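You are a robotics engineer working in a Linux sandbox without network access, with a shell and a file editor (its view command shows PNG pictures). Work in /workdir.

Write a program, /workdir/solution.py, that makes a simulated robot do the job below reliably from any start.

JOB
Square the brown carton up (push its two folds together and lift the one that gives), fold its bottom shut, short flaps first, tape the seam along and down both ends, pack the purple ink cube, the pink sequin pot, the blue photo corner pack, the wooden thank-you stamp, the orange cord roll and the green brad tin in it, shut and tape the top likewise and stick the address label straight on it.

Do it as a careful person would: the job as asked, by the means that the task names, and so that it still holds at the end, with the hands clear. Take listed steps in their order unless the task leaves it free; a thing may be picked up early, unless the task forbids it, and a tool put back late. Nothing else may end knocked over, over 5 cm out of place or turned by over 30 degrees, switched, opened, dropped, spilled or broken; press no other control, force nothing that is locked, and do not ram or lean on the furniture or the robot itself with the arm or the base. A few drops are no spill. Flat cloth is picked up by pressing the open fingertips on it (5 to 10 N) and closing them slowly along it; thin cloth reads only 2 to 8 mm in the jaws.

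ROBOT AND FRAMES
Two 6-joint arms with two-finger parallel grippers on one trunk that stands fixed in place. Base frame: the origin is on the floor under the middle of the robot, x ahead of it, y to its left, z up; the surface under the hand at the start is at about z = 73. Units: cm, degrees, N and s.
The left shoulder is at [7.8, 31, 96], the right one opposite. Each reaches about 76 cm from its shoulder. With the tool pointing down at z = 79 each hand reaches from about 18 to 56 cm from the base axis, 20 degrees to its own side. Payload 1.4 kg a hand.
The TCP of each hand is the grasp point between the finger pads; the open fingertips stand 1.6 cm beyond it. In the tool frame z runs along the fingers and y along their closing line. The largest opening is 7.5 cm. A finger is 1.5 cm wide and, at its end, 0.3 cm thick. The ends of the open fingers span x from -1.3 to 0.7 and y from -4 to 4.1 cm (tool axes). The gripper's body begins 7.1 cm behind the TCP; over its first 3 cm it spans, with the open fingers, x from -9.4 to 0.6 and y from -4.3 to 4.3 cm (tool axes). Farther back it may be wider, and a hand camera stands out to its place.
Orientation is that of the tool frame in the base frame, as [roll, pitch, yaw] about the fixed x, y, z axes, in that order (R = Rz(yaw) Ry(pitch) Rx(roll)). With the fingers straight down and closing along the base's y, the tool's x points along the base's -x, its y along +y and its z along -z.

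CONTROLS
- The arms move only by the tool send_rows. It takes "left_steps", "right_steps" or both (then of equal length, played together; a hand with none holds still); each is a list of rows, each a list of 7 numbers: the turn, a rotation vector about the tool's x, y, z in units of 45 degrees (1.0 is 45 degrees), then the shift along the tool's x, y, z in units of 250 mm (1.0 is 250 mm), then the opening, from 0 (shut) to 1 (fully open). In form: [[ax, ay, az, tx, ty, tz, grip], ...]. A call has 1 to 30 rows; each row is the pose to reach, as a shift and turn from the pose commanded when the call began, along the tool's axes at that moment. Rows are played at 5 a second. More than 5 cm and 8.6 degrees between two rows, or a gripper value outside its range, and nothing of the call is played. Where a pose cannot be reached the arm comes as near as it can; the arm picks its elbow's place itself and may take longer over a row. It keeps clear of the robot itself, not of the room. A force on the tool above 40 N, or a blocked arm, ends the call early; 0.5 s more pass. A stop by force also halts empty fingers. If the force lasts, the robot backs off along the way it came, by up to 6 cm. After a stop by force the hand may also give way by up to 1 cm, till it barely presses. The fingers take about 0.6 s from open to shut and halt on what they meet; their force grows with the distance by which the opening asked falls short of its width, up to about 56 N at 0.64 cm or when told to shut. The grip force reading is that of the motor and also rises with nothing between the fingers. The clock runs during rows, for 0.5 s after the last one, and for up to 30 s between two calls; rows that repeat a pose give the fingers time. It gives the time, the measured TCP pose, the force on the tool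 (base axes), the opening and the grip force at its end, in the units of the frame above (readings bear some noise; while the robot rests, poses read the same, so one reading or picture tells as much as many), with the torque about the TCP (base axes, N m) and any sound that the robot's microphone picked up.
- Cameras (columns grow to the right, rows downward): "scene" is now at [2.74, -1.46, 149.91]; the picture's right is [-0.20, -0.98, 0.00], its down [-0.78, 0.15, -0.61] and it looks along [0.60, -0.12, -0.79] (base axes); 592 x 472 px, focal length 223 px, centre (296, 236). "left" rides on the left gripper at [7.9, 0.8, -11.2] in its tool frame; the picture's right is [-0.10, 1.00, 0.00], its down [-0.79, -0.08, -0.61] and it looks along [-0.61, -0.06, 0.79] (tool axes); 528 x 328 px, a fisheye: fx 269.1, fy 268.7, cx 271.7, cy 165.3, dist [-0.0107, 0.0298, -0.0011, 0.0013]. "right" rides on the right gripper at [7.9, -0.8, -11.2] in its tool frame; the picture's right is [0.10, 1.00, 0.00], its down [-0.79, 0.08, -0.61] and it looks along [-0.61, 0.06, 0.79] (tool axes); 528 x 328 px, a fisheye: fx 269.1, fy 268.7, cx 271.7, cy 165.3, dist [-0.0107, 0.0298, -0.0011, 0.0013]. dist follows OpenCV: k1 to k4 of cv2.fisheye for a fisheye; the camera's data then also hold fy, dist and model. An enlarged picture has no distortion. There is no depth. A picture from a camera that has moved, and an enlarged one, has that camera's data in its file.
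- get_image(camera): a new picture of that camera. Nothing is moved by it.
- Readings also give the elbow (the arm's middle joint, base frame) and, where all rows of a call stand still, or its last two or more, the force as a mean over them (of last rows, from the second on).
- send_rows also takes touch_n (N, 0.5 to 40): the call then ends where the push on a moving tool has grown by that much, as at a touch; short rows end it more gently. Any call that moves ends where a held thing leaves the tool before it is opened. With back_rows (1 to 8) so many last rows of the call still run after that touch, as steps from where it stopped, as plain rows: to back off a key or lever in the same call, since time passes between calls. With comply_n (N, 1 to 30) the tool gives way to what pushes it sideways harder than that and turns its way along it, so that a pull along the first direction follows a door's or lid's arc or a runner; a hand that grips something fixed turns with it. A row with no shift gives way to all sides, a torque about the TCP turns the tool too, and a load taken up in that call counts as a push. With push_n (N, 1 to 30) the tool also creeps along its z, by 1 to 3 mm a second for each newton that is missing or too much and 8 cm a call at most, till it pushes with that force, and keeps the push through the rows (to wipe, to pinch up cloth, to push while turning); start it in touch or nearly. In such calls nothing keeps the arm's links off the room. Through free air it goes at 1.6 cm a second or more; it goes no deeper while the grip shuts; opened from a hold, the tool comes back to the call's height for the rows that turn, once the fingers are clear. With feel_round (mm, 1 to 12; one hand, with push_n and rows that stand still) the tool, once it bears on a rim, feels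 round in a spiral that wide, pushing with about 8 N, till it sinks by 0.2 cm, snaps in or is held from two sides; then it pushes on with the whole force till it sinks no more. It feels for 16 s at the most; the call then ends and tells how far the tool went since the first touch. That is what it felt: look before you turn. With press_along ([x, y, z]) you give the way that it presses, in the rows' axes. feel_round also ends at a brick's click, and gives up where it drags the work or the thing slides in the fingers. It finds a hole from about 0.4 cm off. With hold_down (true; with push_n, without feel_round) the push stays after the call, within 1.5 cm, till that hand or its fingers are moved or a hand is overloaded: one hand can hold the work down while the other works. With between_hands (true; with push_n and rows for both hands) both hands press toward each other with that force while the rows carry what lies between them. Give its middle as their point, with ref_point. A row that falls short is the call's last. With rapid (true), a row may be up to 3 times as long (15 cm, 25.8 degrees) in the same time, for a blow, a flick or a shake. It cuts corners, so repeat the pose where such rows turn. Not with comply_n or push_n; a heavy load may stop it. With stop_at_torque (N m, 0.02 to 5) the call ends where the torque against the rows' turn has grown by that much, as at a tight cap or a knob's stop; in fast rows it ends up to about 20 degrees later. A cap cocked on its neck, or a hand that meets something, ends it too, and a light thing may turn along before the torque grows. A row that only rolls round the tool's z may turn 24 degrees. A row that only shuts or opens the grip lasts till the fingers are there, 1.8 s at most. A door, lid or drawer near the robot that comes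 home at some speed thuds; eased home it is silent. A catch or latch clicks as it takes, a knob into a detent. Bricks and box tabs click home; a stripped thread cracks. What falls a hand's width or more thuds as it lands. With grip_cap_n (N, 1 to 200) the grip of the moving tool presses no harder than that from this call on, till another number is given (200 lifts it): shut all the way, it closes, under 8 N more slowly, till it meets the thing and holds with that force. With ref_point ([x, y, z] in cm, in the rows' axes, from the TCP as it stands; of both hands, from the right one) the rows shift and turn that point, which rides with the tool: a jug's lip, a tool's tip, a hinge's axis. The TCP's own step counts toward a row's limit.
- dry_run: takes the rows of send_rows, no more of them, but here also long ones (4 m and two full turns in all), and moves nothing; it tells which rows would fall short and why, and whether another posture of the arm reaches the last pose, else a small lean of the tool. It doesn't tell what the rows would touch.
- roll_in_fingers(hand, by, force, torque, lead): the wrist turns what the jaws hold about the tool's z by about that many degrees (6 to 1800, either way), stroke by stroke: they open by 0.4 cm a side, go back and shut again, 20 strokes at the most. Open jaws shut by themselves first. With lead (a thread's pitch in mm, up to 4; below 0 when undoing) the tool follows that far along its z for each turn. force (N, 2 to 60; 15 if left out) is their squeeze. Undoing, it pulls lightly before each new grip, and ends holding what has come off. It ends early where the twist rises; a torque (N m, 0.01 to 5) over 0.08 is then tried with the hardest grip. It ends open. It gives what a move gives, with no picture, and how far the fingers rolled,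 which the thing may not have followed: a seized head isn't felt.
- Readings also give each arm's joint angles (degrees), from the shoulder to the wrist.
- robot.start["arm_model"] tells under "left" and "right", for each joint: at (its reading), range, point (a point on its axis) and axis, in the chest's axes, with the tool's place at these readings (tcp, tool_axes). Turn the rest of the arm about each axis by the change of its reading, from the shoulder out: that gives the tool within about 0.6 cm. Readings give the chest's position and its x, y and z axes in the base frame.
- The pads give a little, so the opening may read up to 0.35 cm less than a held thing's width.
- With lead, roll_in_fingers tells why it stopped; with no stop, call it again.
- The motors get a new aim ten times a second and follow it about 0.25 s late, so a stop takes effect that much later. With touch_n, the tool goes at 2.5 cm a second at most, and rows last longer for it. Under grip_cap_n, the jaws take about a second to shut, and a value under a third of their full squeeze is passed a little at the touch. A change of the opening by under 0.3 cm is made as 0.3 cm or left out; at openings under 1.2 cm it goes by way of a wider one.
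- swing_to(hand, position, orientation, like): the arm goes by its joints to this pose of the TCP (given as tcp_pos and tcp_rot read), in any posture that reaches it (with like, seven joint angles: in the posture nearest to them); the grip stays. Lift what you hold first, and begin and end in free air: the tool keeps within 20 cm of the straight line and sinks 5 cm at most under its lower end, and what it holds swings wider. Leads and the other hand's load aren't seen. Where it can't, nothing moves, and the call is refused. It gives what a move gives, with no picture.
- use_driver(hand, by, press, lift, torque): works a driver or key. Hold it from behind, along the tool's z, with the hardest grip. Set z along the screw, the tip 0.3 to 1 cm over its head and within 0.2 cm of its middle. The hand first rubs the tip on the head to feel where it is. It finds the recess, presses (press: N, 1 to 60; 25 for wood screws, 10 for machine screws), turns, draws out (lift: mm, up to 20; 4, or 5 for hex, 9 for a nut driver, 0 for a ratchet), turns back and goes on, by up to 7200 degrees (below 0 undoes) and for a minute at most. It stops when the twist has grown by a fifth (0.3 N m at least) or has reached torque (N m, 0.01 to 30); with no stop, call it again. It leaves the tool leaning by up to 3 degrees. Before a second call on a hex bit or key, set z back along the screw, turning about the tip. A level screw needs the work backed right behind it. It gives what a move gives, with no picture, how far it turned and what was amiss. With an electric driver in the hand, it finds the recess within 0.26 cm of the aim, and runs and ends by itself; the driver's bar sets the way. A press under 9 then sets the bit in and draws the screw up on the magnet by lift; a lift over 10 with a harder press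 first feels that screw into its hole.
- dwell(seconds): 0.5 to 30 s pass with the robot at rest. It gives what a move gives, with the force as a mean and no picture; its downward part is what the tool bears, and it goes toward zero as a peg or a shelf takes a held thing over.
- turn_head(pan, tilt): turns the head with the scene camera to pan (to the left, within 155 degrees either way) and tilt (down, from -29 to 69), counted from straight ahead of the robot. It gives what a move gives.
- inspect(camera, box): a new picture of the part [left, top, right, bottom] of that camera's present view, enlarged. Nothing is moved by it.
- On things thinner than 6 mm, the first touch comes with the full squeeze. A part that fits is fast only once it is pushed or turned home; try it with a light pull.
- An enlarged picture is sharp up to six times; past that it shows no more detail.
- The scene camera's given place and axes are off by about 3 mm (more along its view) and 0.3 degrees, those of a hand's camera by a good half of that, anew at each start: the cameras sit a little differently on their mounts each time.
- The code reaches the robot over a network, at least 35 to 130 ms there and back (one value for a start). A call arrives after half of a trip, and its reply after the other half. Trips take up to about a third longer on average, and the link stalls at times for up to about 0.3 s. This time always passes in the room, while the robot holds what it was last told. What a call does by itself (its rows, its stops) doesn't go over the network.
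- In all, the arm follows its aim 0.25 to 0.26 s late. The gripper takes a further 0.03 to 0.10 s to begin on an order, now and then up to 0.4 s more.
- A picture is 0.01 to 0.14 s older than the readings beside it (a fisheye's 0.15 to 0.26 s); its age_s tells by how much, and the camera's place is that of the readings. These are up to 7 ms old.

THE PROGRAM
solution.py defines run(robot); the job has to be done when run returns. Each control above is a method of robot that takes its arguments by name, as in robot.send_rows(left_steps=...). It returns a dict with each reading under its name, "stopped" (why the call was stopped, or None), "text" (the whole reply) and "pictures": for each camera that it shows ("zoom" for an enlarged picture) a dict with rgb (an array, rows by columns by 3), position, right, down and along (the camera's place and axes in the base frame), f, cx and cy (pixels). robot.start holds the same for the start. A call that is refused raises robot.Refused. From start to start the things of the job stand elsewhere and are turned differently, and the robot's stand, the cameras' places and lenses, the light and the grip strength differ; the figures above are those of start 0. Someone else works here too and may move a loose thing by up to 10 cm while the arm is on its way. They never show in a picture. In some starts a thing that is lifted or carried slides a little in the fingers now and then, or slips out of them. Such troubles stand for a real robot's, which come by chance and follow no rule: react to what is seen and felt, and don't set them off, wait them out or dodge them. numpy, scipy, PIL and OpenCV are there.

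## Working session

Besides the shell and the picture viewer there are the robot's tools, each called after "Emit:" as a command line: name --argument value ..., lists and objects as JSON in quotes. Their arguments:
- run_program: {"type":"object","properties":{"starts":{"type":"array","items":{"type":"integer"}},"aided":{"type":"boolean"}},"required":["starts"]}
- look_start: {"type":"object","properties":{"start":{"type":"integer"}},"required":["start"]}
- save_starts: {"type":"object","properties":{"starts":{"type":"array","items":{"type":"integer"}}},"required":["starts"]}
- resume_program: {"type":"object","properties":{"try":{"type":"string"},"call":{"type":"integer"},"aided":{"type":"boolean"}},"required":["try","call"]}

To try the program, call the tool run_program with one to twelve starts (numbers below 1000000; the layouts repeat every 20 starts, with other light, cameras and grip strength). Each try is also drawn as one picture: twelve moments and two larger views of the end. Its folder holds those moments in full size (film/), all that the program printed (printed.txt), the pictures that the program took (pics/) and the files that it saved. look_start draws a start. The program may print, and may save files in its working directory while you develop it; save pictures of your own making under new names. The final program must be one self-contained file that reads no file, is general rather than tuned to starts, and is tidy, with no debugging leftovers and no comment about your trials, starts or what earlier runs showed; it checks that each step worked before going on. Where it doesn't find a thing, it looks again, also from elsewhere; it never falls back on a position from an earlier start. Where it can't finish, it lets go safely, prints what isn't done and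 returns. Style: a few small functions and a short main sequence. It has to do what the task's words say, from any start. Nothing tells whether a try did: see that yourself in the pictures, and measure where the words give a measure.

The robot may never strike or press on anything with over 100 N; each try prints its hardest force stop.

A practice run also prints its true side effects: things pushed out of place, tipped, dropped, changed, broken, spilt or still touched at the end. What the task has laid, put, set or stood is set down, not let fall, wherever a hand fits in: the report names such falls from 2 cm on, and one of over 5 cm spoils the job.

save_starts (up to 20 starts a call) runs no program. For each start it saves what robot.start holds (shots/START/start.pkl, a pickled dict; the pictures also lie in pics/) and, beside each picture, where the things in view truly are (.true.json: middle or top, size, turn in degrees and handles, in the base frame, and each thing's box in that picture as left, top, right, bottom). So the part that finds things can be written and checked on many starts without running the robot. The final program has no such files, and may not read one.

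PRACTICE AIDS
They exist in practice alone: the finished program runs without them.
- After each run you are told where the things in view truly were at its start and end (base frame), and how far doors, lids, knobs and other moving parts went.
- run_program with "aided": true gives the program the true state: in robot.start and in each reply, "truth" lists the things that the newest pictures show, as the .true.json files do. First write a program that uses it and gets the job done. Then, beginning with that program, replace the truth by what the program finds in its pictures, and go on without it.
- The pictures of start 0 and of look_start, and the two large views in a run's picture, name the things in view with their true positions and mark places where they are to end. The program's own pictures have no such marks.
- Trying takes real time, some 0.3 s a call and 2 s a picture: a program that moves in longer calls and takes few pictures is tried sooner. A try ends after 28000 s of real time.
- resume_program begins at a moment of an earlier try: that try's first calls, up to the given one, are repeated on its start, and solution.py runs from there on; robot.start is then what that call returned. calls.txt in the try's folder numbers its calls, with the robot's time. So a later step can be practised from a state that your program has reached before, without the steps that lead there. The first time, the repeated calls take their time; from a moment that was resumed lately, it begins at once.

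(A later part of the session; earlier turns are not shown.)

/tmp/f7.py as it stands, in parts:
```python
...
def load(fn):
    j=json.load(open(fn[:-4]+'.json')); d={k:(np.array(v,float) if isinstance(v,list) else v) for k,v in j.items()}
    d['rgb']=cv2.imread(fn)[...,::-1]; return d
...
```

```bash
cd /workdir; grep -n "====\|SETBACK\|STOPPED\|SOUND" runs/112_start99/log.txt | tail -20; tail -45 runs/112_start99/log.txt | cut -c1-230; echo; grep -n "wooden\|hover\|inside\|took\|aside\|SETBACK" runs/112_start97/log.txt | cut -c1-220 | tail -50
```

```text
4:[6] ==== calibrate wall 18 cpu 2
7:[88] ==== move_gun wall 292 cpu 13
13:[103] ==== set_up wall 341 cpu 14
14:[103] ==== square_up wall 341 cpu 14
75:[174] ==== stand_up wall 511 cpu 17
90:[185] ==== seal wall 553 cpu 19
91:[185] ==== fold_short_flaps wall 553 cpu 19
107:[216] ==== fold_long_flaps wall 648 cpu 21
136:[248] ==== slide wall 759 cpu 24
145:[257] ==== hold_and_tape wall 797 cpu 27
158:[277] ==== gun wall 841 cpu 29
160:[283] ==== tape wall 865 cpu 29
162:[284] SOUND heard: thud
163:[284] STOPPED stopped in row 28 (right hand): the held thing left the tool; the commanded pose is now the measured one
165:[287] SETBACK the tape gun was stopped or lost
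169:[297] STOPPED stopped in row 4 (right hand): the force on the tool changed by as much as was asked; the commanded pose now lies on the row's line, as far along as the tool got
172:[301] STOPPED stopped in row 15 (right hand): the held thing left the tool; the commanded pose is now the measured one
179:[313] STOPPED stopped in row 1 (right hand): the force on the tool changed by as much as was asked; the commanded pose now lies on the row's line, as far along as the tool got
185:[322] STOPPED stopped in row 24 (right hand): the force on the tool passed its limit at 40 N (the readings are from after the stop); the commanded pose is now the measured one
187:[327] STOPPED stopped in row 3 (right hand): the force on the tool changed by as much as was asked; the commanded pose now lies on the row's line, as far along as the tool got
[257] ==== hold_and_tape wall 797 cpu 27
[257] easiest left (5.5, 42) margin 17.0 gap 14.6
[263]  C[41.4, -23.1, 85.6] yaw-54 tilt90 lbf=89 fbf=51 bbf=53 rbf=89 w 87.4
[263] carton (2, 280) [ 47.9 -19.3] 36.2 skew 3.9 fit [70.] moved [ 0.  -0.  -0.1] err [ 0.3 -0.7  0.2]
[263] confirm 69.4 69.6
[265] 45 [0.  5.5 4. ] [ 2.4 -1.2  0.8] 7.1 C[41.4, -23.1, 85.6] -54.0 90 f51 b53
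[267] 55 [0.  5.6 3.1] [-1.4  1.6  0.1] 5.8 C[41.4, -23.2, 85.6] -54.0 90 f60 b60
[269] 63 [0.1 5.8 2. ] [ 1.9 -2.1  3.9] 5.0 C[41.4, -23.1, 85.6] -54.0 90 f71 b70
[271] 72 [-0.   6.   0.9] [-1.2  1.2  4.9] 4.3 C[41.4, -23.1, 85.6] -54.0 90 f82 b81
[273] 81 [-0.  6. -0.] [-0.9  0.7  7.1] 4.0 C[41.5, -23.1, 85.6] -54.0 90 f90 b90
[275] 90 [-0.2  6.1 -0.3] [-3.7  4.9 17.8] 3.7 C[41.5, -23.1, 85.6] -54.0 90 f90 b90
[276] press 12 [-0.2  6.1 -0.3] [-3.6  4.8 19.1] C[41.5, -23.1, 85.6] -54.0 90 f90 b90
[277] press 14.7 [-0.1  6.3 -0.6] [-3.4  3.8 21.4] C[41.5, -23.1, 85.6] -54.0 90 f90 b90
[277] ==== gun wall 841 cpu 29
[281] gun 2.2 [ 0.8 -2.1  1.3] [44.8, -63.2, 75.9] yaw 25.0 tilt 0 z [73.0, 78.8] [ 44.8 -63.8  73. ] 25.5
[283] ==== tape wall 865 cpu 29
[283] TIGHT way right 0.9 23
[284] SOUND heard: thud
[284] STOPPED stopped in row 28 (right hand): the held thing left the tool; the commanded pose is now the measured one
[285] TIGHT way right 0.9 23
[287] SETBACK the tape gun was stopped or lost
[294] easiest right (180, -48, 0, 0, -20, 0, 3, -54) margin 5.0 gap 2.3
[294] easiest right (-15, 20, 0) margin 13.0 gap 6.4
[294] TIGHT way right 1.0 23
[297] STOPPED stopped in row 4 (right hand): the force on the tool changed by as much as was asked; the commanded pose now lies on the row's line, as far along as the tool got
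[299] end 2.2 [55.6, -58.8, 75.8] yaw 120.0 tilt 174 z [71.9, 79.8]
[300] lift 2.2 [ 3.7 -2.1 -2.4] [49.1, -55.3, 81.5] yaw 115.0 tilt 154 z [72.0, 91.0]
[301] STOPPED stopped in row 15 (right hand): the held thing left the tool; the commanded pose is now the measured one
[301] lift 0.0 [-0.2  0.6 -0.4] [56.7, -60.6, 77.9] yaw 155.0 tilt 90 z [66.6, 89.3]
[303] REACH right 5 6 [ 42.1 -55.7 107.8] [-32.  37.  31.  90. 104.  28.]
[304] laid [56.7, -60.6, 77.9] yaw 155.0 tilt 90 z [66.6, 89.3]
[308] easiest right (180, -48, 30, 0, -20, 0, 3, -54) margin 11.0 gap 1.7
[308] easiest right (-15, 20, 0) margin 13.0 gap 6.4
[308] TIGHT way right 0.2 23
[313] STOPPED stopped in row 1 (right hand): the force on the tool changed by as much as was asked; the commanded pose now lies on the row's line, as far along as the tool got
[314] end 0.0 [56.4, -61.3, 77.9] yaw 145.0 tilt 90 z [66.6, 89.3]
[317] laid [55.7, -61.2, 77.9] yaw 149.0 tilt 90 z [66.6, 89.3]
[321] easiest right (180, -48, 30, 0, -20, 0, 3, -54) margin 12.0 gap 1.7
[321] easiest right (-15, 20, 0) margin 13.0 gap 6.4
[321] TIGHT way right 0.2 23
[322] STOPPED stopped in row 24 (right hand): the force on the tool passed its limit at 40 N (the readings are from after the stop); the commanded pose is now the measured one
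[322] TIGHT way right 0.2 23
[327] STOPPED stopped in row 3 (right hand): the force on the tool changed by as much as was asked; the commanded pose now lies on the row's line, as far along as the tool got
[328] end 0.0 [58.6, -63.9, 77.9] yaw 144.0 tilt 90 z [66.6, 89.3]
[331] laid [58.5, -63.8, 77.9] yaw 145.0 tilt 90 z [66.6, 89.3]

286:[431] wooden stamp [26.4 11.8 21.7  0.3] 10.2 [ 22.7   4.7 -20.7   0.3] 93.4 [22.6, 4.8, 74.7] yaw 69.0 tilt 0 z [73.4, 76.0]
289:[433] hover [ 21.8   3.8 -20.7   0.2] 72.0 [22.6, 4.8, 74.7] yaw 69.0 tilt 0 z [73.4, 76.0]
291:[437] took 6.0 [22.6, 4.8, 74.7] yaw 69.0 tilt 0 z [73.4, 76.0]
292:[440] wooden stamp [ 22.7   4.7 -20.7   0.3] 93.2 [ 22.7   4.6 -20.7   0.3] 93.3 [22.6, 4.8, 74.7] yaw 69.0 tilt 0 z [73.4, 76.0]
295:[442] hover [ 21.7   3.7 -20.6   0.2] 72.9 [22.6, 4.8, 74.7] yaw 69.0 tilt 0 z [73.4, 76.0]
297:[446] took 6.0 [22.6, 4.8, 74.7] yaw 69.0 tilt 0 z [73.4, 76.0]
298:[449] wooden stamp [ 22.7   4.7 -20.5   0.3] 93.5 [ 22.7   4.7 -20.5   0.3] 93.5 [22.6, 4.8, 74.7] yaw 69.0 tilt 0 z [73.4, 76.0]
301:[451] hover [ 21.7   3.8 -20.9   0.2] 72.2 [22.6, 4.8, 74.7] yaw 69.0 tilt 0 z [73.4, 76.0]
303:[455] took 6.0 [22.6, 4.8, 74.7] yaw 69.0 tilt 0 z [73.4, 76.0]
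304:[458] wooden stamp [ 22.7   4.6 -20.6   0.3] 93.1 [ 22.7   4.6 -20.7   0.3] 93.2 [22.6, 4.8, 74.7] yaw 69.0 tilt 0 z [73.4, 76.0]
307:[460] hover [ 21.7   3.8 -20.7   0.2] 71.9 [22.6, 4.8, 74.7] yaw 69.0 tilt 0 z [73.4, 76.0]
309:[464] took 6.0 [22.6, 4.8, 74.7] yaw 69.0 tilt 0 z [73.4, 76.0]
310:[467] wooden stamp [ 22.7   4.7 -20.5   0.3] 93.1 [ 22.7   4.6 -20.5   0.3] 93.1 [22.6, 4.8, 74.7] yaw 69.0 tilt 0 z [73.4, 76.0]
313:[469] hover [ 21.7   3.8 -20.8   0.1] 72.3 [22.6, 4.8, 74.7] yaw 69.0 tilt 0 z [73.4, 76.0]
315:[473] took 6.0 [22.6, 4.8, 74.7] yaw 69.0 tilt 0 z [73.4, 76.0]
316:[476] wooden stamp [ 22.7   4.6 -20.6   0.3] 93.5 [ 22.7   4.7 -20.4   0.3] 93.5 [22.6, 4.8, 74.7] yaw 69.0 tilt 0 z [73.4, 76.0]
319:[478] hover [ 21.8   3.8 -20.7   0.3] 72.4 [22.6, 4.8, 74.7] yaw 69.0 tilt 0 z [73.4, 76.0]
321:[482] took 6.0 [22.6, 4.8, 74.7] yaw 69.0 tilt 0 z [73.4, 76.0]
322:[485] wooden stamp [ 22.7   4.6 -20.7   0.3] 93.3 [ 22.7   4.6 -20.5   0.3] 93.3 [22.6, 4.8, 74.7] yaw 69.0 tilt 0 z [73.4, 76.0]
325:[487] hover [ 21.8   3.8 -21.3   0.3] 72.2 [22.6, 4.8, 74.7] yaw 69.0 tilt 0 z [73.4, 76.0]
327:[491] took 6.0 [22.6, 4.8, 74.7] yaw 69.0 tilt 0 z [73.4, 76.0]
328:[494] wooden stamp [ 22.7   4.7 -20.5   0.3] 93.3 [ 22.7   4.7 -20.7   0.3] 93.4 [22.6, 4.8, 74.7] yaw 69.0 tilt 0 z [73.4, 76.0]
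331:[496] hover [ 21.9   3.8 -20.7   0.3] 69.4 [22.6, 4.8, 74.7] yaw 69.0 tilt 0 z [73.4, 76.0]
333:[500] took 6.0 [22.6, 4.8, 74.7] yaw 69.0 tilt 0 z [73.4, 76.0]
334:[502] SETBACK the wooden stamp is not packed
336:[503] wooden stamp [26.4 11.8 19.8  0.3] 11.2 [ 22.7   4.7 -20.5   0.3] 93.4 [22.6, 4.8, 74.7] yaw 69.0 tilt 0 z [73.4, 76.0]
339:[505] hover [ 21.8   3.8 -20.8   0.2] 72.6 [22.6, 4.8, 74.7] yaw 69.0 tilt 0 z [73.4, 76.0]
341:[509] took 6.0 [22.6, 4.8, 74.7] yaw 69.0 tilt 0 z [73.4, 76.0]
342:[512] wooden stamp [ 22.7   4.6 -20.7   0.3] 92.9 [ 22.7   4.7 -20.3   0.3] 92.8 [22.6, 4.8, 74.7] yaw 69.0 tilt 0 z [73.4, 76.0]
345:[514] hover [ 21.8   3.8 -20.3   0.3] 72.2 [22.6, 4.8, 74.7] yaw 69.0 tilt 0 z [73.4, 76.0]
347:[518] took 6.0 [22.6, 4.8, 74.7] yaw 69.0 tilt 0 z [73.4, 76.0]
348:[521] wooden stamp [ 22.7   4.7 -20.5   0.3] 92.9 [ 22.7   4.6 -20.6   0.3] 93.0 [22.6, 4.8, 74.7] yaw 69.0 tilt 0 z [73.4, 76.0]
351:[523] hover [ 21.8   3.7 -20.5   0.3] 72.5 [22.6, 4.8, 74.7] yaw 69.0 tilt 0 z [73.4, 76.0]
353:[527] took 6.0 [22.6, 4.8, 74.7] yaw 69.0 tilt 0 z [73.4, 76.0]
354:[530] wooden stamp [ 22.7   4.7 -20.5   0.3] 92.9 [ 22.7   4.7 -20.8   0.3] 93.0 [22.6, 4.8, 74.7] yaw 69.0 tilt 0 z [73.4, 76.0]
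357:[532] hover [ 21.8   3.8 -20.9   0.3] 71.8 [22.6, 4.8, 74.7] yaw 69.0 tilt 0 z [73.4, 76.0]
359:[536] took 6.0 [22.6, 4.8, 74.7] yaw 69.0 tilt 0 z [73.4, 76.0]
360:[539] wooden stamp [ 22.7   4.6 -20.6   0.3] 94.0 [ 22.7   4.6 -20.6   0.3] 94.1 [22.6, 4.8, 74.7] yaw 69.0 tilt 0 z [73.4, 76.0]
363:[541] hover [ 21.8   3.8 -20.5   0.2] 72.5 [22.6, 4.8, 74.7] yaw 69.0 tilt 0 z [73.4, 76.0]
365:[545] took 6.0 [22.6, 4.8, 74.7] yaw 69.0 tilt 0 z [73.4, 76.0]
366:[548] wooden stamp [ 22.7   4.6 -20.5   0.3] 93.1 [ 22.7   4.6 -20.7   0.3] 93.1 [22.6, 4.8, 74.7] yaw 69.0 tilt 0 z [73.4, 76.0]
369:[550] hover [ 21.7   3.8 -21.3   0.2] 71.8 [22.6, 4.8, 74.7] yaw 69.0 tilt 0 z [73.4, 76.0]
371:[554] took 6.0 [22.6, 4.8, 74.7] yaw 69.0 tilt 0 z [73.4, 76.0]
372:[557] wooden stamp [ 22.7   4.6 -20.5   0.3] 93.1 [ 22.7   4.6 -20.4   0.3] 93.1 [22.6, 4.8, 74.7] yaw 69.0 tilt 0 z [73.4, 76.0]
375:[559] hover [ 21.8   3.8 -20.9   0.2] 72.7 [22.6, 4.8, 74.7] yaw 69.0 tilt 0 z [73.4, 76.0]
377:[563] took 6.0 [22.6, 4.8, 74.7] yaw 69.0 tilt 0 z [73.4, 76.0]
378:[566] wooden stamp [ 22.7   4.7 -20.4   0.3] 93.6 [ 22.7   4.6 -20.5   0.3] 93.6 [22.6, 4.8, 74.7] yaw 69.0 tilt 0 z [73.4, 76.0]
381:[568] hover [ 21.8   3.8 -20.9   0.3] 71.7 [22.6, 4.8, 74.7] yaw 69.0 tilt 0 z [73.4, 76.0]
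383:[572] took 6.0 [22.6, 4.8, 74.7] yaw 69.0 tilt 0 z [73.4, 76.0]
384:[574] SETBACK the wooden stamp is not packed
```

View /workdir/runs/112_start99/film.png

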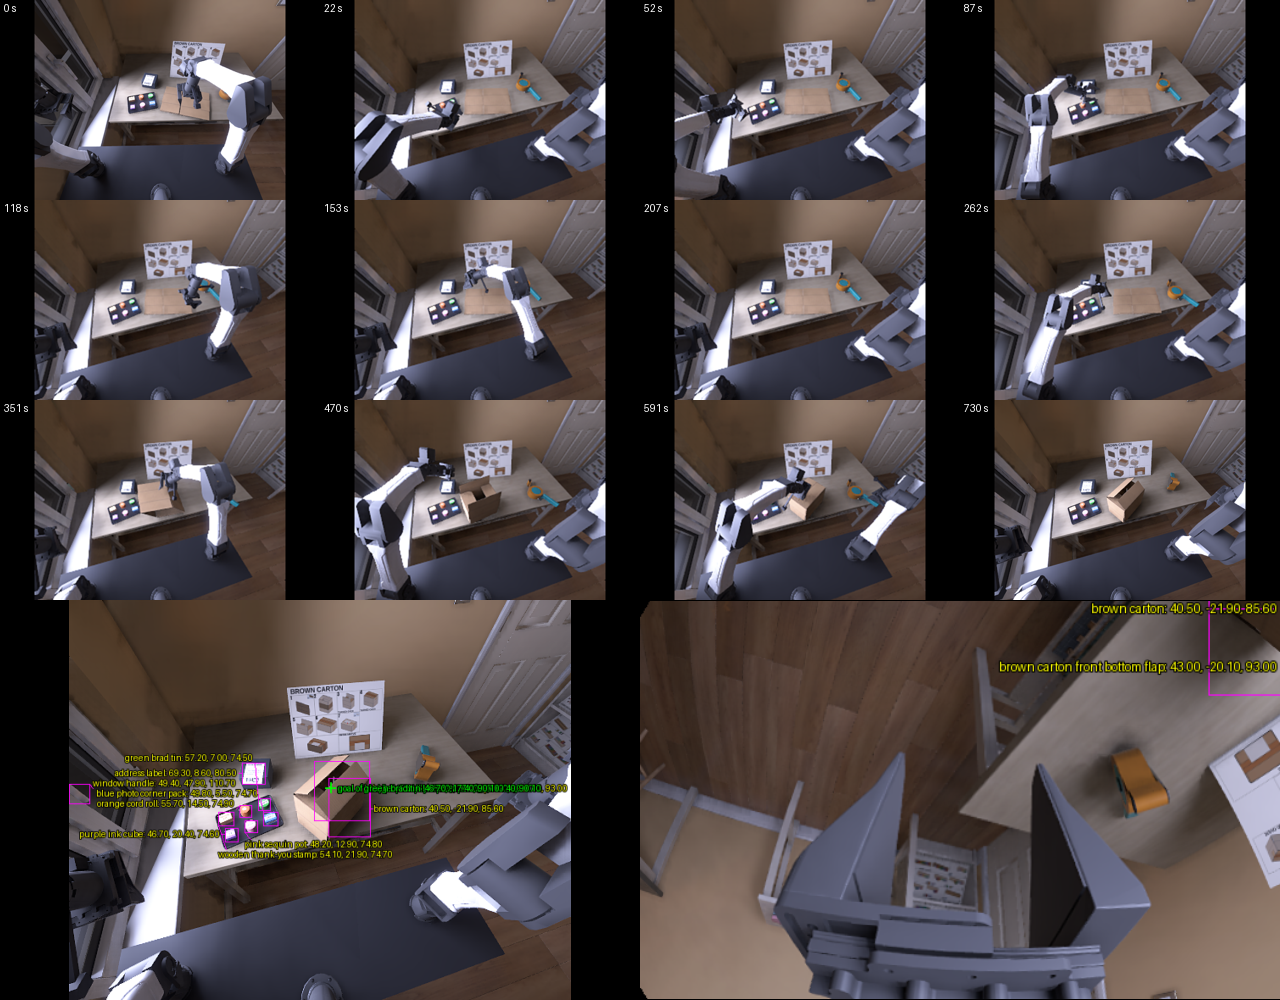

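```bash
cd /workdir; sed -n 255,312p runs/112_start97/log.txt | cut -c1-250; sed -n 1,8p runs/112_start97/log.txt | cut -c1-300; sed -n 200,340p core.py; python3 - <<'E'
import pickle,cv2,glob,numpy as np
ims=[pickle.load(open(f,'rb'))[0]['rgb'][...,::-1] for f in ('runs/112_start97/head431.pkl','runs/112_start97/item433.pkl','runs/112_start97/item442.pkl')]
cv2.imwrite('/tmp/a.png',np.hstack([cv2.resize(i,(592,472)) for i in ims]))
E
```

```text
[381]  C[49.3, -23.2, 78.2] yaw-83 tilt90 rbf=90 w 87.4
[381] carton (4, 0) [ 42.3 -24.9] 6.6 skew 3.6 fit [88. 88.] moved [ 0.1 -0.1 -0. ] err [ 0.6 -0.8 -0.4]
[381] easiest right (2.6, -90, 0, 0) margin 41.0 gap 1.6
[384] hover [30.   1.5 63.3  0.6] 75.7 [29.6, 1.9, 74.6] yaw 64.0 tilt 0 z [73.4, 75.8]
[388] took 3.4 [29.6, 1.9, 79.3] yaw 64.0 tilt 0 z [78.1, 80.5]
[390] STOPPED stopped in row 8 (right hand): the force on the tool changed by as much as was asked; the commanded pose now lies on the row's line, as far along as the tool got
[390] set [ 1.2  0.2 -0.2] [-0.7 -0.2  0.2] [46.1, -17.5, 76.0] yaw 7.0 tilt 33 z [73.7, 78.4] C[50.2, -22.9, 78.2] -80.0 90 f90 b90
[393] left it [46.3, -17.2, 74.9] yaw 11.0 tilt 0 z [73.7, 76.1]
[394] ==== pack wall 1188 cpu 37
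[395] pink sequin pot [ 29.4   9.7 -24.8   0.3] 19.9 [32.7  8.8 24.5  0.3] 72.9 [32.4, 8.9, 74.8] yaw 69.0 tilt 0 z [73.4, 76.2]
[395] easiest right (2.6, 75, 0, 0) margin 26.0 gap 2.0
[396]  C[50.2, -22.9, 78.2] yaw-80 tilt90 rbf=90 w 87.4
[396] carton (4, 0) [ 43.  -24.9] 9.5 skew 3.0 fit [91. 91.] moved [0.7 0.  2.9] err [ 0.4 -0.7 -0.5]
[396] easiest right (2.6, 75, 0, 0) margin 26.0 gap 2.0
[399] hover [32.3  9.2 23.5  0.4] 75.7 [32.4, 8.9, 74.8] yaw 69.0 tilt 0 z [73.4, 76.2]
[403] took 3.9 [32.4, 9.0, 79.3] yaw 69.0 tilt 0 z [77.9, 80.7]
[406] STOPPED stopped in row 8 (right hand): the force on the tool changed by as much as was asked; the commanded pose now lies on the row's line, as far along as the tool got
[406] set [-0.1 -0.5 -0.7] [ 0.3  0.1 -0.1] [42.3, -31.3, 75.5] yaw 68.0 tilt 14 z [73.5, 77.6] C[50.2, -22.9, 78.2] -80.0 90 b90 f90
[409] left it [42.3, -31.4, 75.1] yaw 69.0 tilt 0 z [73.7, 76.5]
[411] ==== pack wall 1253 cpu 39
[412] blue photo corner pack [26.8  7.6 24.5  0.3] 12.6 [ 35.9  16.7 -23.5   0.3] 70.9 [35.3, 16.0, 74.7] yaw 65.0 tilt 0 z [73.4, 76.0]
[412] easiest right (2.6, 90, 20, 0) margin 24.0 gap 1.1
[413]  C[50.2, -22.9, 78.2] yaw-80 tilt90 rbf=90 w 87.4
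[413] carton (4, 0) [ 43.1 -25. ] 9.7 skew 3.0 fit [90. 89.] moved [ 0.  -0.   0.2] err [ 0.4 -0.7 -0.3]
[413] easiest right (2.6, 90, 20, 0) margin 24.0 gap 1.1
[417] hover [ 35.4  16.1 -26.    0.6] 48.3 [35.3, 16.0, 74.7] yaw 65.0 tilt 0 z [73.4, 76.0]
[422] took 3.3 [35.1, 16.0, 79.4] yaw 65.0 tilt 0 z [78.1, 80.7]
[426] STOPPED stopped in row 8 (right hand): the force on the tool changed by as much as was asked; the commanded pose now lies on the row's line, as far along as the tool got
[426] set [-0.   0.1 -0.9] [ 0.9 -0.8  1. ] [40.8, -21.3, 75.8] yaw -76.0 tilt 34 z [73.3, 78.2] C[50.2, -22.9, 78.3] -80.0 90 b90 f90
[429] left it [40.8, -20.3, 75.0] yaw -79.0 tilt 0 z [73.7, 76.3]
[430] ==== pack wall 1321 cpu 41
[431] wooden stamp [26.4 11.8 21.7  0.3] 10.2 [ 22.7   4.7 -20.7   0.3] 93.4 [22.6, 4.8, 74.7] yaw 69.0 tilt 0 z [73.4, 76.0]
[431] easiest right (2.6, 90, -5, 7) margin 33.0 gap 1.0
[431] easiest left (2.6, -90, 20, -14) margin 50.0 gap 0.3
[433] hover [ 21.8   3.8 -20.7   0.2] 72.0 [22.6, 4.8, 74.7] yaw 69.0 tilt 0 z [73.4, 76.0]
[435] STOPPED ["left hand out of reach, approached as far as the arm can: row 1 (row 1: the arm would meet the robot's body; short by 0.9 cm and 0.0 degrees)"]
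[437] took 6.0 [22.6, 4.8, 74.7] yaw 69.0 tilt 0 z [73.4, 76.0]
[440] wooden stamp [ 22.7   4.7 -20.7   0.3] 93.2 [ 22.7   4.6 -20.7   0.3] 93.3 [22.6, 4.8, 74.7] yaw 69.0 tilt 0 z [73.4, 76.0]
[440] easiest right (2.6, 90, -5, 7) margin 34.0 gap 1.0
[440] easiest left (2.6, -90, 20, -14) margin 50.0 gap 0.3
[442] hover [ 21.7   3.7 -20.6   0.2] 72.9 [22.6, 4.8, 74.7] yaw 69.0 tilt 0 z [73.4, 76.0]
[444] STOPPED ["left hand out of reach, approached as far as the arm can: row 1 (row 1: the arm would meet the robot's body; short by 0.7 cm and 0.0 degrees)"]
[446] took 6.0 [22.6, 4.8, 74.7] yaw 69.0 tilt 0 z [73.4, 76.0]
[449] wooden stamp [ 22.7   4.7 -20.5   0.3] 93.5 [ 22.7   4.7 -20.5   0.3] 93.5 [22.6, 4.8, 74.7] yaw 69.0 tilt 0 z [73.4, 76.0]
[449] easiest right (2.6, 90, -5, 7) margin 33.0 gap 1.1
[449] easiest left (2.6, -90, 20, -14) margin 50.0 gap 0.4
[451] hover [ 21.7   3.8 -20.9   0.2] 72.2 [22.6, 4.8, 74.7] yaw 69.0 tilt 0 z [73.4, 76.0]
[453] STOPPED ["left hand out of reach, approached as far as the arm can: row 1 (row 1: the arm would meet the robot's body; short by 0.8 cm and 0.0 degrees)"]
[455] took 6.0 [22.6, 4.8, 74.7] yaw 69.0 tilt 0 z [73.4, 76.0]
[458] wooden stamp [ 22.7   4.6 -20.6   0.3] 93.1 [ 22.7   4.6 -20.7   0.3] 93.2 [22.6, 4.8, 74.7] yaw 69.0 tilt 0 z [73.4, 76.0]
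[458] easiest right (2.6, 90, -5, 7) margin 34.0 gap 1.1
[458] easiest left (2.6, -90, 20, -14) margin 50.0 gap 0.4
[460] hover [ 21.7   3.8 -20.7   0.2] 71.9 [22.6, 4.8, 74.7] yaw 69.0 tilt 0 z [73.4, 76.0]
[462] STOPPED ["left hand out of reach, approached as far as the arm can: row 1 (row 1: the arm would meet the robot's body; short by 1.1 cm and 0.0 degrees)"]
[464] took 6.0 [22.6, 4.8, 74.7] yaw 69.0 tilt 0 z [73.4, 76.0]
[467] wooden stamp [ 22.7   4.7 -20.5   0.3] 93.1 [ 22.7   4.6 -20.5   0.3] 93.1 [22.6, 4.8, 74.7] yaw 69.0 tilt 0 z [73.4, 76.0]
[467] easiest right (2.6, 90, -5, 7) margin 33.0 gap 1.0
[467] easiest left (2.6, -90, 20, -14) margin 50.0 gap 0.4
[0] ==== prepare wall 0 cpu 0
[6]  C[35.0, -24.9, 73.2] yaw-107 tilt0 w 2.0
[6] carton (0, 0) [ 35.  -25.2] -16.3 skew 3.6 fit [35. 82.] moved [ -2.8  -8.2 -16.3] err [-0.  -0.3  0.7]
[6] ==== calibrate wall 18 cpu 2
[48] trim left [ 0.   1.3 -0.9  5.   1.8 -0.3  1.8 -0.5  0.2  0.4  0.3 -0.2 -0.2 -0.1 -0. ] 176 good [ 1.  5.  5.  4. 26. 15. 21. 13. 16. 21. 12. 10.] 1.1
[86] trim right [ 0.2  0.4 -0.2  4.4  0.  -0.2  2.1 -0.6 -0.   0.2  0.1  0.  -0.1 -0.1 -0. ] 149 good [ 0.  1.  8.  0. 13. 11. 16.  4. 20. 11. 15. 23.] 0.8
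[87] ==== move_gun wall 275 cpu 11
[87] easiest right (8, -68, 25) margin 16.0 gap 18.6
    return ways[best]


# ---------------------------------------------------------------- moving

class Arms:
    """The robot, with the pose and the grip that each hand was last told."""

    def __init__(self, robot):
        self.robot, self.reading = robot, robot.start
        self.aim = {hand: self.pose(hand) for hand in HANDS}
        self.grip = {hand: min(1.0, self.opening(hand) / 7.5) for hand in HANDS}
        self.load = dict.fromkeys(HANDS, ())

    def call(self, name, **arguments):
        try:
            reply = getattr(self.robot, name)(**arguments)
        except self.robot.Refused as refusal:
            raise Failed(f"the robot refused a call: {refusal}")
        if "left_tcp_pos" in reply:
            self.reading = reply
        return reply

    def read_pose(self, hand):
        axes = Rotation.from_euler("xyz", self.reading[hand + "_tcp_rot"], degrees=True).as_matrix()
        return np.array(self.reading[hand + "_tcp_pos"], float), axes

    def pose(self, hand):
        return retrimmed(hand, self.read_pose(hand), AS_READ, TRIM[hand])

    def point(self, hand, at):
        p, axes = self.pose(hand)
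        return p + axes @ at

    def force(self, hand):
        return np.array(self.reading[hand + "_contact_force"], float)

    def opening(self, hand):
        return self.reading[hand + "_opening"]

    def holds(self, hand):
        return self.grip[hand] == 0 and self.opening(hand) > 1.7

    def heard(self, sound):
        return sum(line.count(sound) for line in self.reading["text"].splitlines() if line.startswith("heard"))

    def play(self, paths, step=3.0, turn=7.0, **options):
        """Take the hands together through their lists of poses (position, axes[, grip]); False if stopped."""
        count = max(len(path) for path in paths.values())
        rows = {hand: [(*self.aim[hand], self.grip[hand])] for hand in paths}
        for i in range(count):
            legs = {hand: (rows[hand][-1], path[min(i, len(path) - 1)]) for hand, path in paths.items()}
            parts = max(max(np.linalg.norm(b[0] - a[0]) / step, turn_between(a[1], b[1]) / turn) for a, b in legs.values())
            parts = max(1, int(np.ceil(parts)))
            for hand, (a, b) in legs.items():
                swing = Rotation.from_matrix(a[1].T @ b[1]).as_rotvec()
                for t in np.arange(1, parts + 1) / parts:
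                    axes = a[1] @ Rotation.from_rotvec(swing * t).as_matrix()
                    rows[hand].append((a[0] + (b[0] - a[0]) * t, axes, b[2] if len(b) > 2 else a[2]))
        check_rows(rows)
        for first in range(1, len(next(iter(rows.values()))), 30):
            steps = {}
            for hand in paths:
                chunk = rows[hand][first - 1:first + 30]
                (p0, axes0, _), *told = [(*retrimmed(hand, row, TRIM[hand], AS_READ), row[2]) for row in chunk]
                steps[hand + "_steps"] = [
                    [*(Rotation.from_matrix(axes0.T @ axes).as_rotvec(degrees=True) / 45).tolist(),
                     *(axes0.T @ (p - p0) / 25).tolist(), float(grip)] for p, axes, grip in told]
                self.aim[hand], self.grip[hand] = chunk[-1][:2], chunk[-1][2]
            reply = self.call("send_rows", **steps, **options)
            if reply["stopped"] or "out of reach" in reply["text"]:
                note("STOPPED", reply["stopped"] or re.findall(".*out of reach.*", reply["text"]))
                before, self.aim = self.aim, {hand: self.pose(hand) for hand in HANDS}
                for hand in set(HANDS) - set(paths):
                    if np.linalg.norm(before[hand][0] - self.aim[hand][0]) > 1:
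                        self.play({hand: [before[hand]]}, 1)
                return False
        return True

    def shift(self, step=3.0, **given):
        shifts = {hand: given.pop(hand) for hand in HANDS if hand in given}
        return self.play({hand: [(self.aim[hand][0] + by, self.aim[hand][1])] for hand, by in shifts.items()}, step, **given)

    def jaws(self, **grips):
        return self.play({hand: [(*self.aim[hand], grip)] * 3 for hand, grip in grips.items()})

    def travel(self, hand, goal, grip, blocks):
        """Bring a hand through free air, round the blocks and the other arm, to its goal pose."""
        other, = set(HANDS) - {hand}
        if inverse(hand, *goal)[1] < -4:
            raise Failed(f"the {hand} hand does not reach there")
        blocks = blocks + arm_blocks(other, [self.pose(other)], self.load[other])
        for seed in range(3):
            ends = inverse(hand, *self.aim[hand])[0], inverse(hand, *goal)[0]
            way = free_way(hand, *ends, max(grip, self.grip[hand]), blocks, self.load[hand], seed)
            if self.play({hand: [(*pose, grip) for pose in zip(*forward(hand, way)[:2])]}, 4.3, 7.4):
                return
        raise Failed("an arm does not get through")

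    def settle(self, goals, tolerance=.12):
        """Correct the commands for sag and friction until the hands read as at their goals (position, axes)."""
        for _ in range(3):
            errors = {hand: goal[0] - self.pose(hand)[0] for hand, goal in goals.items()}
            errors = {hand: error for hand, error in errors.items() if np.linalg.norm(error) > tolerance}
            if errors:
                self.shift(**{hand: np.clip(error * .8, -1, 1) for hand, error in errors.items()})

    def track(self, goals, at, offsets):
        """Move to the goals plus the offsets, and add to these what the tools' points `at` still fall short."""
        moved = self.play({hand: [(p + offsets[hand], axes)] for hand, (p, axes) in goals.items()}, 1.5)
        for hand, (p, axes) in goals.items():
            offsets[hand] = offsets[hand] + np.clip(.8 * (p + axes @ at[hand] - self.point(hand, at[hand])), -.8, .8)
        return moved

    def touch_down(self, hand, at, reach=3.0):
        """Lower the hand until the tool's point `at` no longer follows; the height that it then reads."""
        start, free = self.point(hand, at)[2], self.force(hand)[2]
        for depth in np.arange(.3, reach, .3):
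            before = self.point(hand, at)[2]
            self.shift(**{hand: -.3 * Z})
            height, push = self.point(hand, at)[2], self.force(hand)[2] - free
            note("touch", hand[0], round(depth, 1), round(before - height, 2), round(height, 2), self.force(hand))
            if push > 7 or push > 2.5 and before - height < .1 and height > start - depth + .2:
                return height
        raise Failed("a hand did not find the surface under it")
```

View /tmp/a.png

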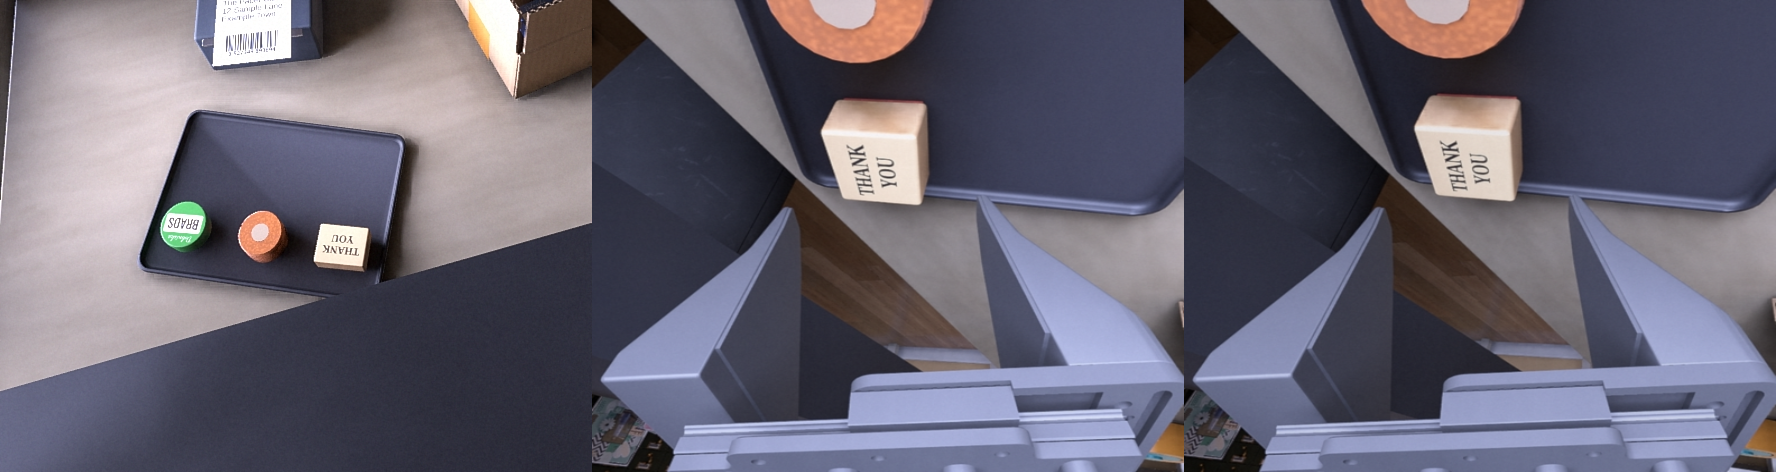

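```bash
cd /workdir; sed -n 1,200p core.py | sed -n 52,200p; grep -h "meet the robot" runs/11*/log.txt | cut -c1-200 | sort | uniq -c | sort -rn | head -20; grep -l "meet the robot" runs/1[01]*/log.txt
```

```text
DOWN = rot(Y, 180)


def tool(yaw=0, lean=0, pitch=0, roll=0):
    """Fingers down, rolled, their tips pitched ahead and leant to the left, all turned by yaw."""
    return rot(Z, yaw) @ rot(X, lean) @ rot(Y, -pitch) @ DOWN @ rot(Z, roll)


# ---------------------------------------------------------------- the arms' model

LIMITS = vec((-148, 173), (-88, 118), (2, 175), (-88, 88), (2, 178), (-118, 118))
STIFFNESS = vec(250, 250, 250, 12.5, 12.5, 10)
UPPER_ARM, FOREARM, WRIST_LINK, WRIST = 26.4, 25.224, 7.4, vec(-4.4, 0, -16.63)
TRIM = {hand: np.zeros(9) for hand in HANDS}  # what each arm's readings lack: six joint angles and a shift
AS_READ = np.zeros(9)
PARK = {"left": vec(-10, -35, 120, 75, 90, 0), "right": vec(-65, -20, 110, 70, 90, 0)}


def forward(hand, q, trim=None):
    """Tool position and axes, and points along the arm, for arrays of joint angles."""
    s, trim = -SIDE[hand], TRIM[hand] if trim is None else trim
    q1, q2, q3, q4, q5, q6 = np.moveaxis((q + trim[:6])[..., None], -2, 0)
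    out, across = cos(q1) * X + sin(s * q1) * Y, cos(q1) * Y - sin(s * q1) * X

    def rising(angle):
        return cos(angle) * out + sin(angle) * Z

    shoulder = vec(6, -30 * s, 96) + trim[6:] + 2 * out
    elbow = shoulder + UPPER_ARM * rising(90 - q2)
    joint = elbow + FOREARM * rising(103.76 - q2 - q3)
    link, up = rising(90 - q2 - q3 - q4), rising(180 - q2 - q3 - q4)
    wrist = joint + WRIST_LINK * link
    z = sin(q5) * link + s * cos(q5) * across
    x = np.cross(up, z) * sin(s * q6) - up * cos(q6)
    axes = np.stack([x, np.cross(z, x), z], -1)
    back = elbow + 5 * rising(180 - q2 - q3)
    arm = [wrist, wrist + 5.5 * up, joint, (joint + wrist + 5 * up) / 2, (elbow + back) / 2]
    arm += [joint + (back - joint) * t for t in (.25, .5, .75)]
    return wrist - axes @ WRIST, axes, np.stack(arm, -2)


def inverse(hand, p, axes, trim=None):
    """Joint angles for arrays of tool poses, and the degrees left to the nearest limit."""
    s, trim = -SIDE[hand], TRIM[hand] if trim is None else trim
    w = p + axes @ WRIST - vec(6, -30 * s, 96) - trim[6:]
    out = unit(w * (1, 1, 0))
    x, y, z = np.moveaxis(axes, -1, 0)
    pitch = np.degrees(np.arctan2(-z[..., 2], (z * out).sum(-1)))
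    up = sin(pitch)[..., None] * out + cos(pitch)[..., None] * Z
    r = (w * out).sum(-1) - 2 - WRIST_LINK * cos(pitch)
    h = w[..., 2] + WRIST_LINK * sin(pitch)
    d = np.hypot(r, h)
    bend = np.arccos(np.clip((d * d + UPPER_ARM ** 2 - FOREARM ** 2) / (2 * d * UPPER_ARM), -1, 1))
    q2 = 90 - np.degrees(np.arctan2(h, r) + bend)
    q3 = 103.76 - q2 - np.degrees(np.arctan2(h - UPPER_ARM * cos(q2), r - UPPER_ARM * sin(q2)))
    q5 = np.degrees(np.arccos(np.clip(s * (z * np.cross(Z, out)).sum(-1), -1, 1)))
    q6 = np.degrees(np.arctan2(s * (y * up).sum(-1), -(x * up).sum(-1)))
    q = np.stack([s * heading(w), q2, q3, wrap(pitch - q2 - q3 + 90), q5, q6], -1) - trim[:6]
    margin = np.minimum(q - LIMITS[:, 0], LIMITS[:, 1] - q).min(-1)
    return q, np.minimum(margin, (51.2 - d) * 10)


def retrimmed(hand, pose, old, new):
    """A tool pose that holds for the old trim, as it is for the new one."""
    q = inverse(hand, *pose[:2], old)[0]
    before, after = forward(hand, q, old), forward(hand, q, new)
    return pose[0] + after[0] - before[0], after[1] @ before[1].T @ pose[1]


def braced(hand, p, axes, *loads):
    """The pose to command so that the soft arm stays at (p, axes) while it exerts (force, tool point) loads."""
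    q = inverse(hand, p, axes)[0]
    places, frames, _ = forward(hand, q + np.degrees(1e-4) * np.eye(6))
    torque = sum((places + frames @ at - p - axes @ at) @ force for force, at in loads) * 100
    return forward(hand, np.clip(q + np.degrees(torque / STIFFNESS), LIMITS[:, 0] + .5, LIMITS[:, 1] - .5))[:2]


def balls(hand, q, grip, extra=()):
    """The arm and the hand, without the fingertips, as balls: their middles and radii."""
    p, axes, arm = forward(hand, q)
    parts = [(-4.4, 0, -10, 3.1), (-4.4, 0, -13, 3.1), (-8.2, 0, -9.3, 1.7), (8, 0, -11.7, 2), (3.5, 0, -11.7, 1)]
    parts += [(x, y, -7, 1.3) for x in (-8.4, -4.4, -.6) for y in (-3.1, 0, 3.1)]
    for s, (x, z, radius) in itertools.product((1, -1), ((-8.3, -5.8, 1.3), (-.7, -5.8, 1.3), (-4.6, -3.6, .9), (-.4, -3.3, .9))):
        parts.append((x, s * (grip * 3.75 + radius), z, radius))
    parts = np.array(parts + list(extra))
    middles = p[..., None, :] + np.einsum("...ij,kj->...ki", axes, parts[:, :3])
    return np.concatenate([middles, arm], -2), np.concatenate([parts[:, 3], (3.3, 4.2, 4.5, 4, 6, 4, 4.2, 4.5)])


def block(middle, half, axes=np.eye(3), rounding=0.0):
    return np.asarray(middle, float), np.asarray(half, float), axes, rounding


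BODY = [block((0, 0, 83.5), (17.2, 45, 5)), block((0, 0, 120), (0, 0, 40), rounding=3.5),
        block((6, 30, 92), (0, 0, 5), rounding=6), block((6, -30, 92), (0, 0, 5), rounding=6)]


def arm_blocks(hand, poses, extra=(), spare=3.0):
    """The room that an arm claims from the other one in these poses."""
    return [block(middle, (0, 0, 0), rounding=radius + spare) for pose in poses
            for middle, radius in zip(*balls(hand, inverse(hand, *pose)[0], .4, extra))]


def clearance(middles, radii, blocks):
    """The least gap between the balls and the blocks."""
    points, gap = np.array(middles.reshape(-1, 3).T, np.float32, order="C"), np.inf
    for middle, half, axes, rounding in blocks:
        d = np.abs(np.float32(axes.T) @ points - np.float32(middle @ axes)[:, None]) - np.float32(half)[:, None]
        gap = np.minimum(gap, np.sqrt((np.maximum(d, 0) ** 2).sum(0)) + np.minimum(d.max(0), 0) - np.float32(rounding))
    return (gap.reshape(middles.shape[:-1]) - radii).min(-1)


def hardship(hand, paths, grip, blocks, extra=(), room=1.5):
    """For each list of poses, how near it comes to the joints' limits or to the blocks: 0 if not at all."""
    q, margin = inverse(hand, *(np.array([[pose[i] for pose in path] for path in paths]) for i in (0, 1)))
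    margin, gap = margin.min(-1), clearance(*balls(hand, q, grip, extra), blocks).min(-1)
    LAST["margin"], LAST["gap"] = margin, gap
    return (np.maximum(0, 15 - margin) * 2 + np.maximum(0, 4 - margin) * 50
            + np.maximum(0, room - gap) * 30 + np.maximum(0, .4 - gap) * 200)


def easiest(hand, options, poses, grip, blocks, cost=lambda *option: 0, extra=(), room=1.5):
    """Of all combinations of options, the one whose poses(...) keep best within reach and clear of the blocks."""
    options = list(itertools.product(*options))
    scores = hardship(hand, [poses(*option) for option in options], grip, blocks, extra, room)
    best = int(np.argmin(scores + [cost(*option) for option in options]))
    note("easiest", hand, options[best], "margin", LAST["margin"][best].round(), "gap", LAST["gap"][best].round(1))
    return options[best]


def free_way(hand, start, goal, grip, blocks, extra, seed):
    """Joint angles from start to goal, by way of the posture that keeps the way short and clear."""
    extra = list(extra) + [(-.3, s * grip * 3.75, .6, 1.2) for s in (1, -1)]
    random = np.random.default_rng(seed)
    vias = start + (goal - start) * random.uniform(.1, .9, (240, 1))
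    vias += random.normal(size=(240, 6)) * (25, 30, 30, 25, 15, 15) * np.linspace(0, 1.3, 240)[:, None]
    vias = np.clip(vias, LIMITS[:, 0] + (0, 30, 25, 3, 10, 3), LIMITS[:, 1] - (0, 0, 20, 3, 10, 3))[:, None]
    t = np.linspace(0, 1, 13)[1:, None]
    ways = np.concatenate([start + (vias - start) * t, vias + (goal - vias) * t], 1)
    middles, radii = balls(hand, ways, grip, extra)
    length = np.linalg.norm(np.diff(middles[..., [0, -9], :], axis=1), axis=-1).sum((1, 2))
    lack = np.maximum(0, 4 - clearance(middles, radii, blocks))
    cramped = np.maximum(0, 24 - np.linalg.norm(middles[..., -8, :2] - (6, 30 * SIDE[hand]), axis=-1)).max(1)
    cramped += np.maximum(0, 3 - inverse(hand, *forward(hand, ways)[:2])[1]).max(1)
    best = int(np.argmin(length / 2 + (lack ** 2).sum(1) * 3 + lack.max(1) * 30 + cramped * 10))
    if lack[best].max() > 3: note("TIGHT way", hand, 4 - lack[best].max(), lack[best].argmax())
    return ways[best]
      1 [570] STOPPED ["left hand out of reach, approached as far as the arm can: row 1 (row 1: the arm would meet the robot's body; short by 0.6 cm and 0.0 degrees)"]
      1 [561] STOPPED ["left hand out of reach, approached as far as the arm can: row 1 (row 1: the arm would meet the robot's body; short by 0.8 cm and 0.0 degrees)"]
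      1 [552] STOPPED ["left hand out of reach, approached as far as the arm can: row 1 (row 1: the arm would meet the robot's body; short by 0.8 cm and 0.0 degrees)"]
      1 [543] STOPPED ["left hand out of reach, approached as far as the arm can: row 1 (row 1: the arm would meet the robot's body; short by 0.7 cm and 0.0 degrees)"]
      1 [534] STOPPED ["left hand out of reach, approached as far as the arm can: row 1 (row 1: the arm would meet the robot's body; short by 0.7 cm and 0.0 degrees)"]
      1 [525] STOPPED ["left hand out of reach, approached as far as the arm can: row 1 (row 1: the arm would meet the robot's body; short by 0.7 cm and 0.0 degrees)"]
      1 [516] STOPPED ["left hand out of reach, approached as far as the arm can: row 1 (row 1: the arm would meet the robot's body; short by 0.7 cm and 0.0 degrees)"]
      1 [507] STOPPED ["left hand out of reach, approached as far as the arm can: row 1 (row 1: the arm would meet the robot's body; short by 1.0 cm and 0.0 degrees)"]
      1 [498] STOPPED ["left hand out of reach, approached as far as the arm can: row 1 (row 1: the arm would meet the robot's body; short by 0.7 cm and 0.0 degrees)"]
      1 [489] STOPPED ["left hand out of reach, approached as far as the arm can: row 1 (row 1: the arm would meet the robot's body; short by 0.7 cm and 0.0 degrees)"]
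      1 [480] STOPPED ["left hand out of reach, approached as far as the arm can: row 1 (row 1: the arm would meet the robot's body; short by 0.9 cm and 0.0 degrees)"]
      1 [471] STOPPED ["left hand out of reach, approached as far as the arm can: row 1 (row 1: the arm would meet the robot's body; short by 0.9 cm and 0.0 degrees)"]
      1 [462] STOPPED ["left hand out of reach, approached as far as the arm can: row 1 (row 1: the arm would meet the robot's body; short by 1.1 cm and 0.0 degrees)"]
      1 [453] STOPPED ["left hand out of reach, approached as far as the arm can: row 1 (row 1: the arm would meet the robot's body; short by 0.8 cm and 0.0 degrees)"]
      1 [444] STOPPED ["left hand out of reach, approached as far as the arm can: row 1 (row 1: the arm would meet the robot's body; short by 0.7 cm and 0.0 degrees)"]
      1 [435] STOPPED ["left hand out of reach, approached as far as the arm can: row 1 (row 1: the arm would meet the robot's body; short by 0.9 cm and 0.0 degrees)"]
runs/103_start16/log.txt
runs/107_start37/log.txt
runs/112_start97/log.txt
```

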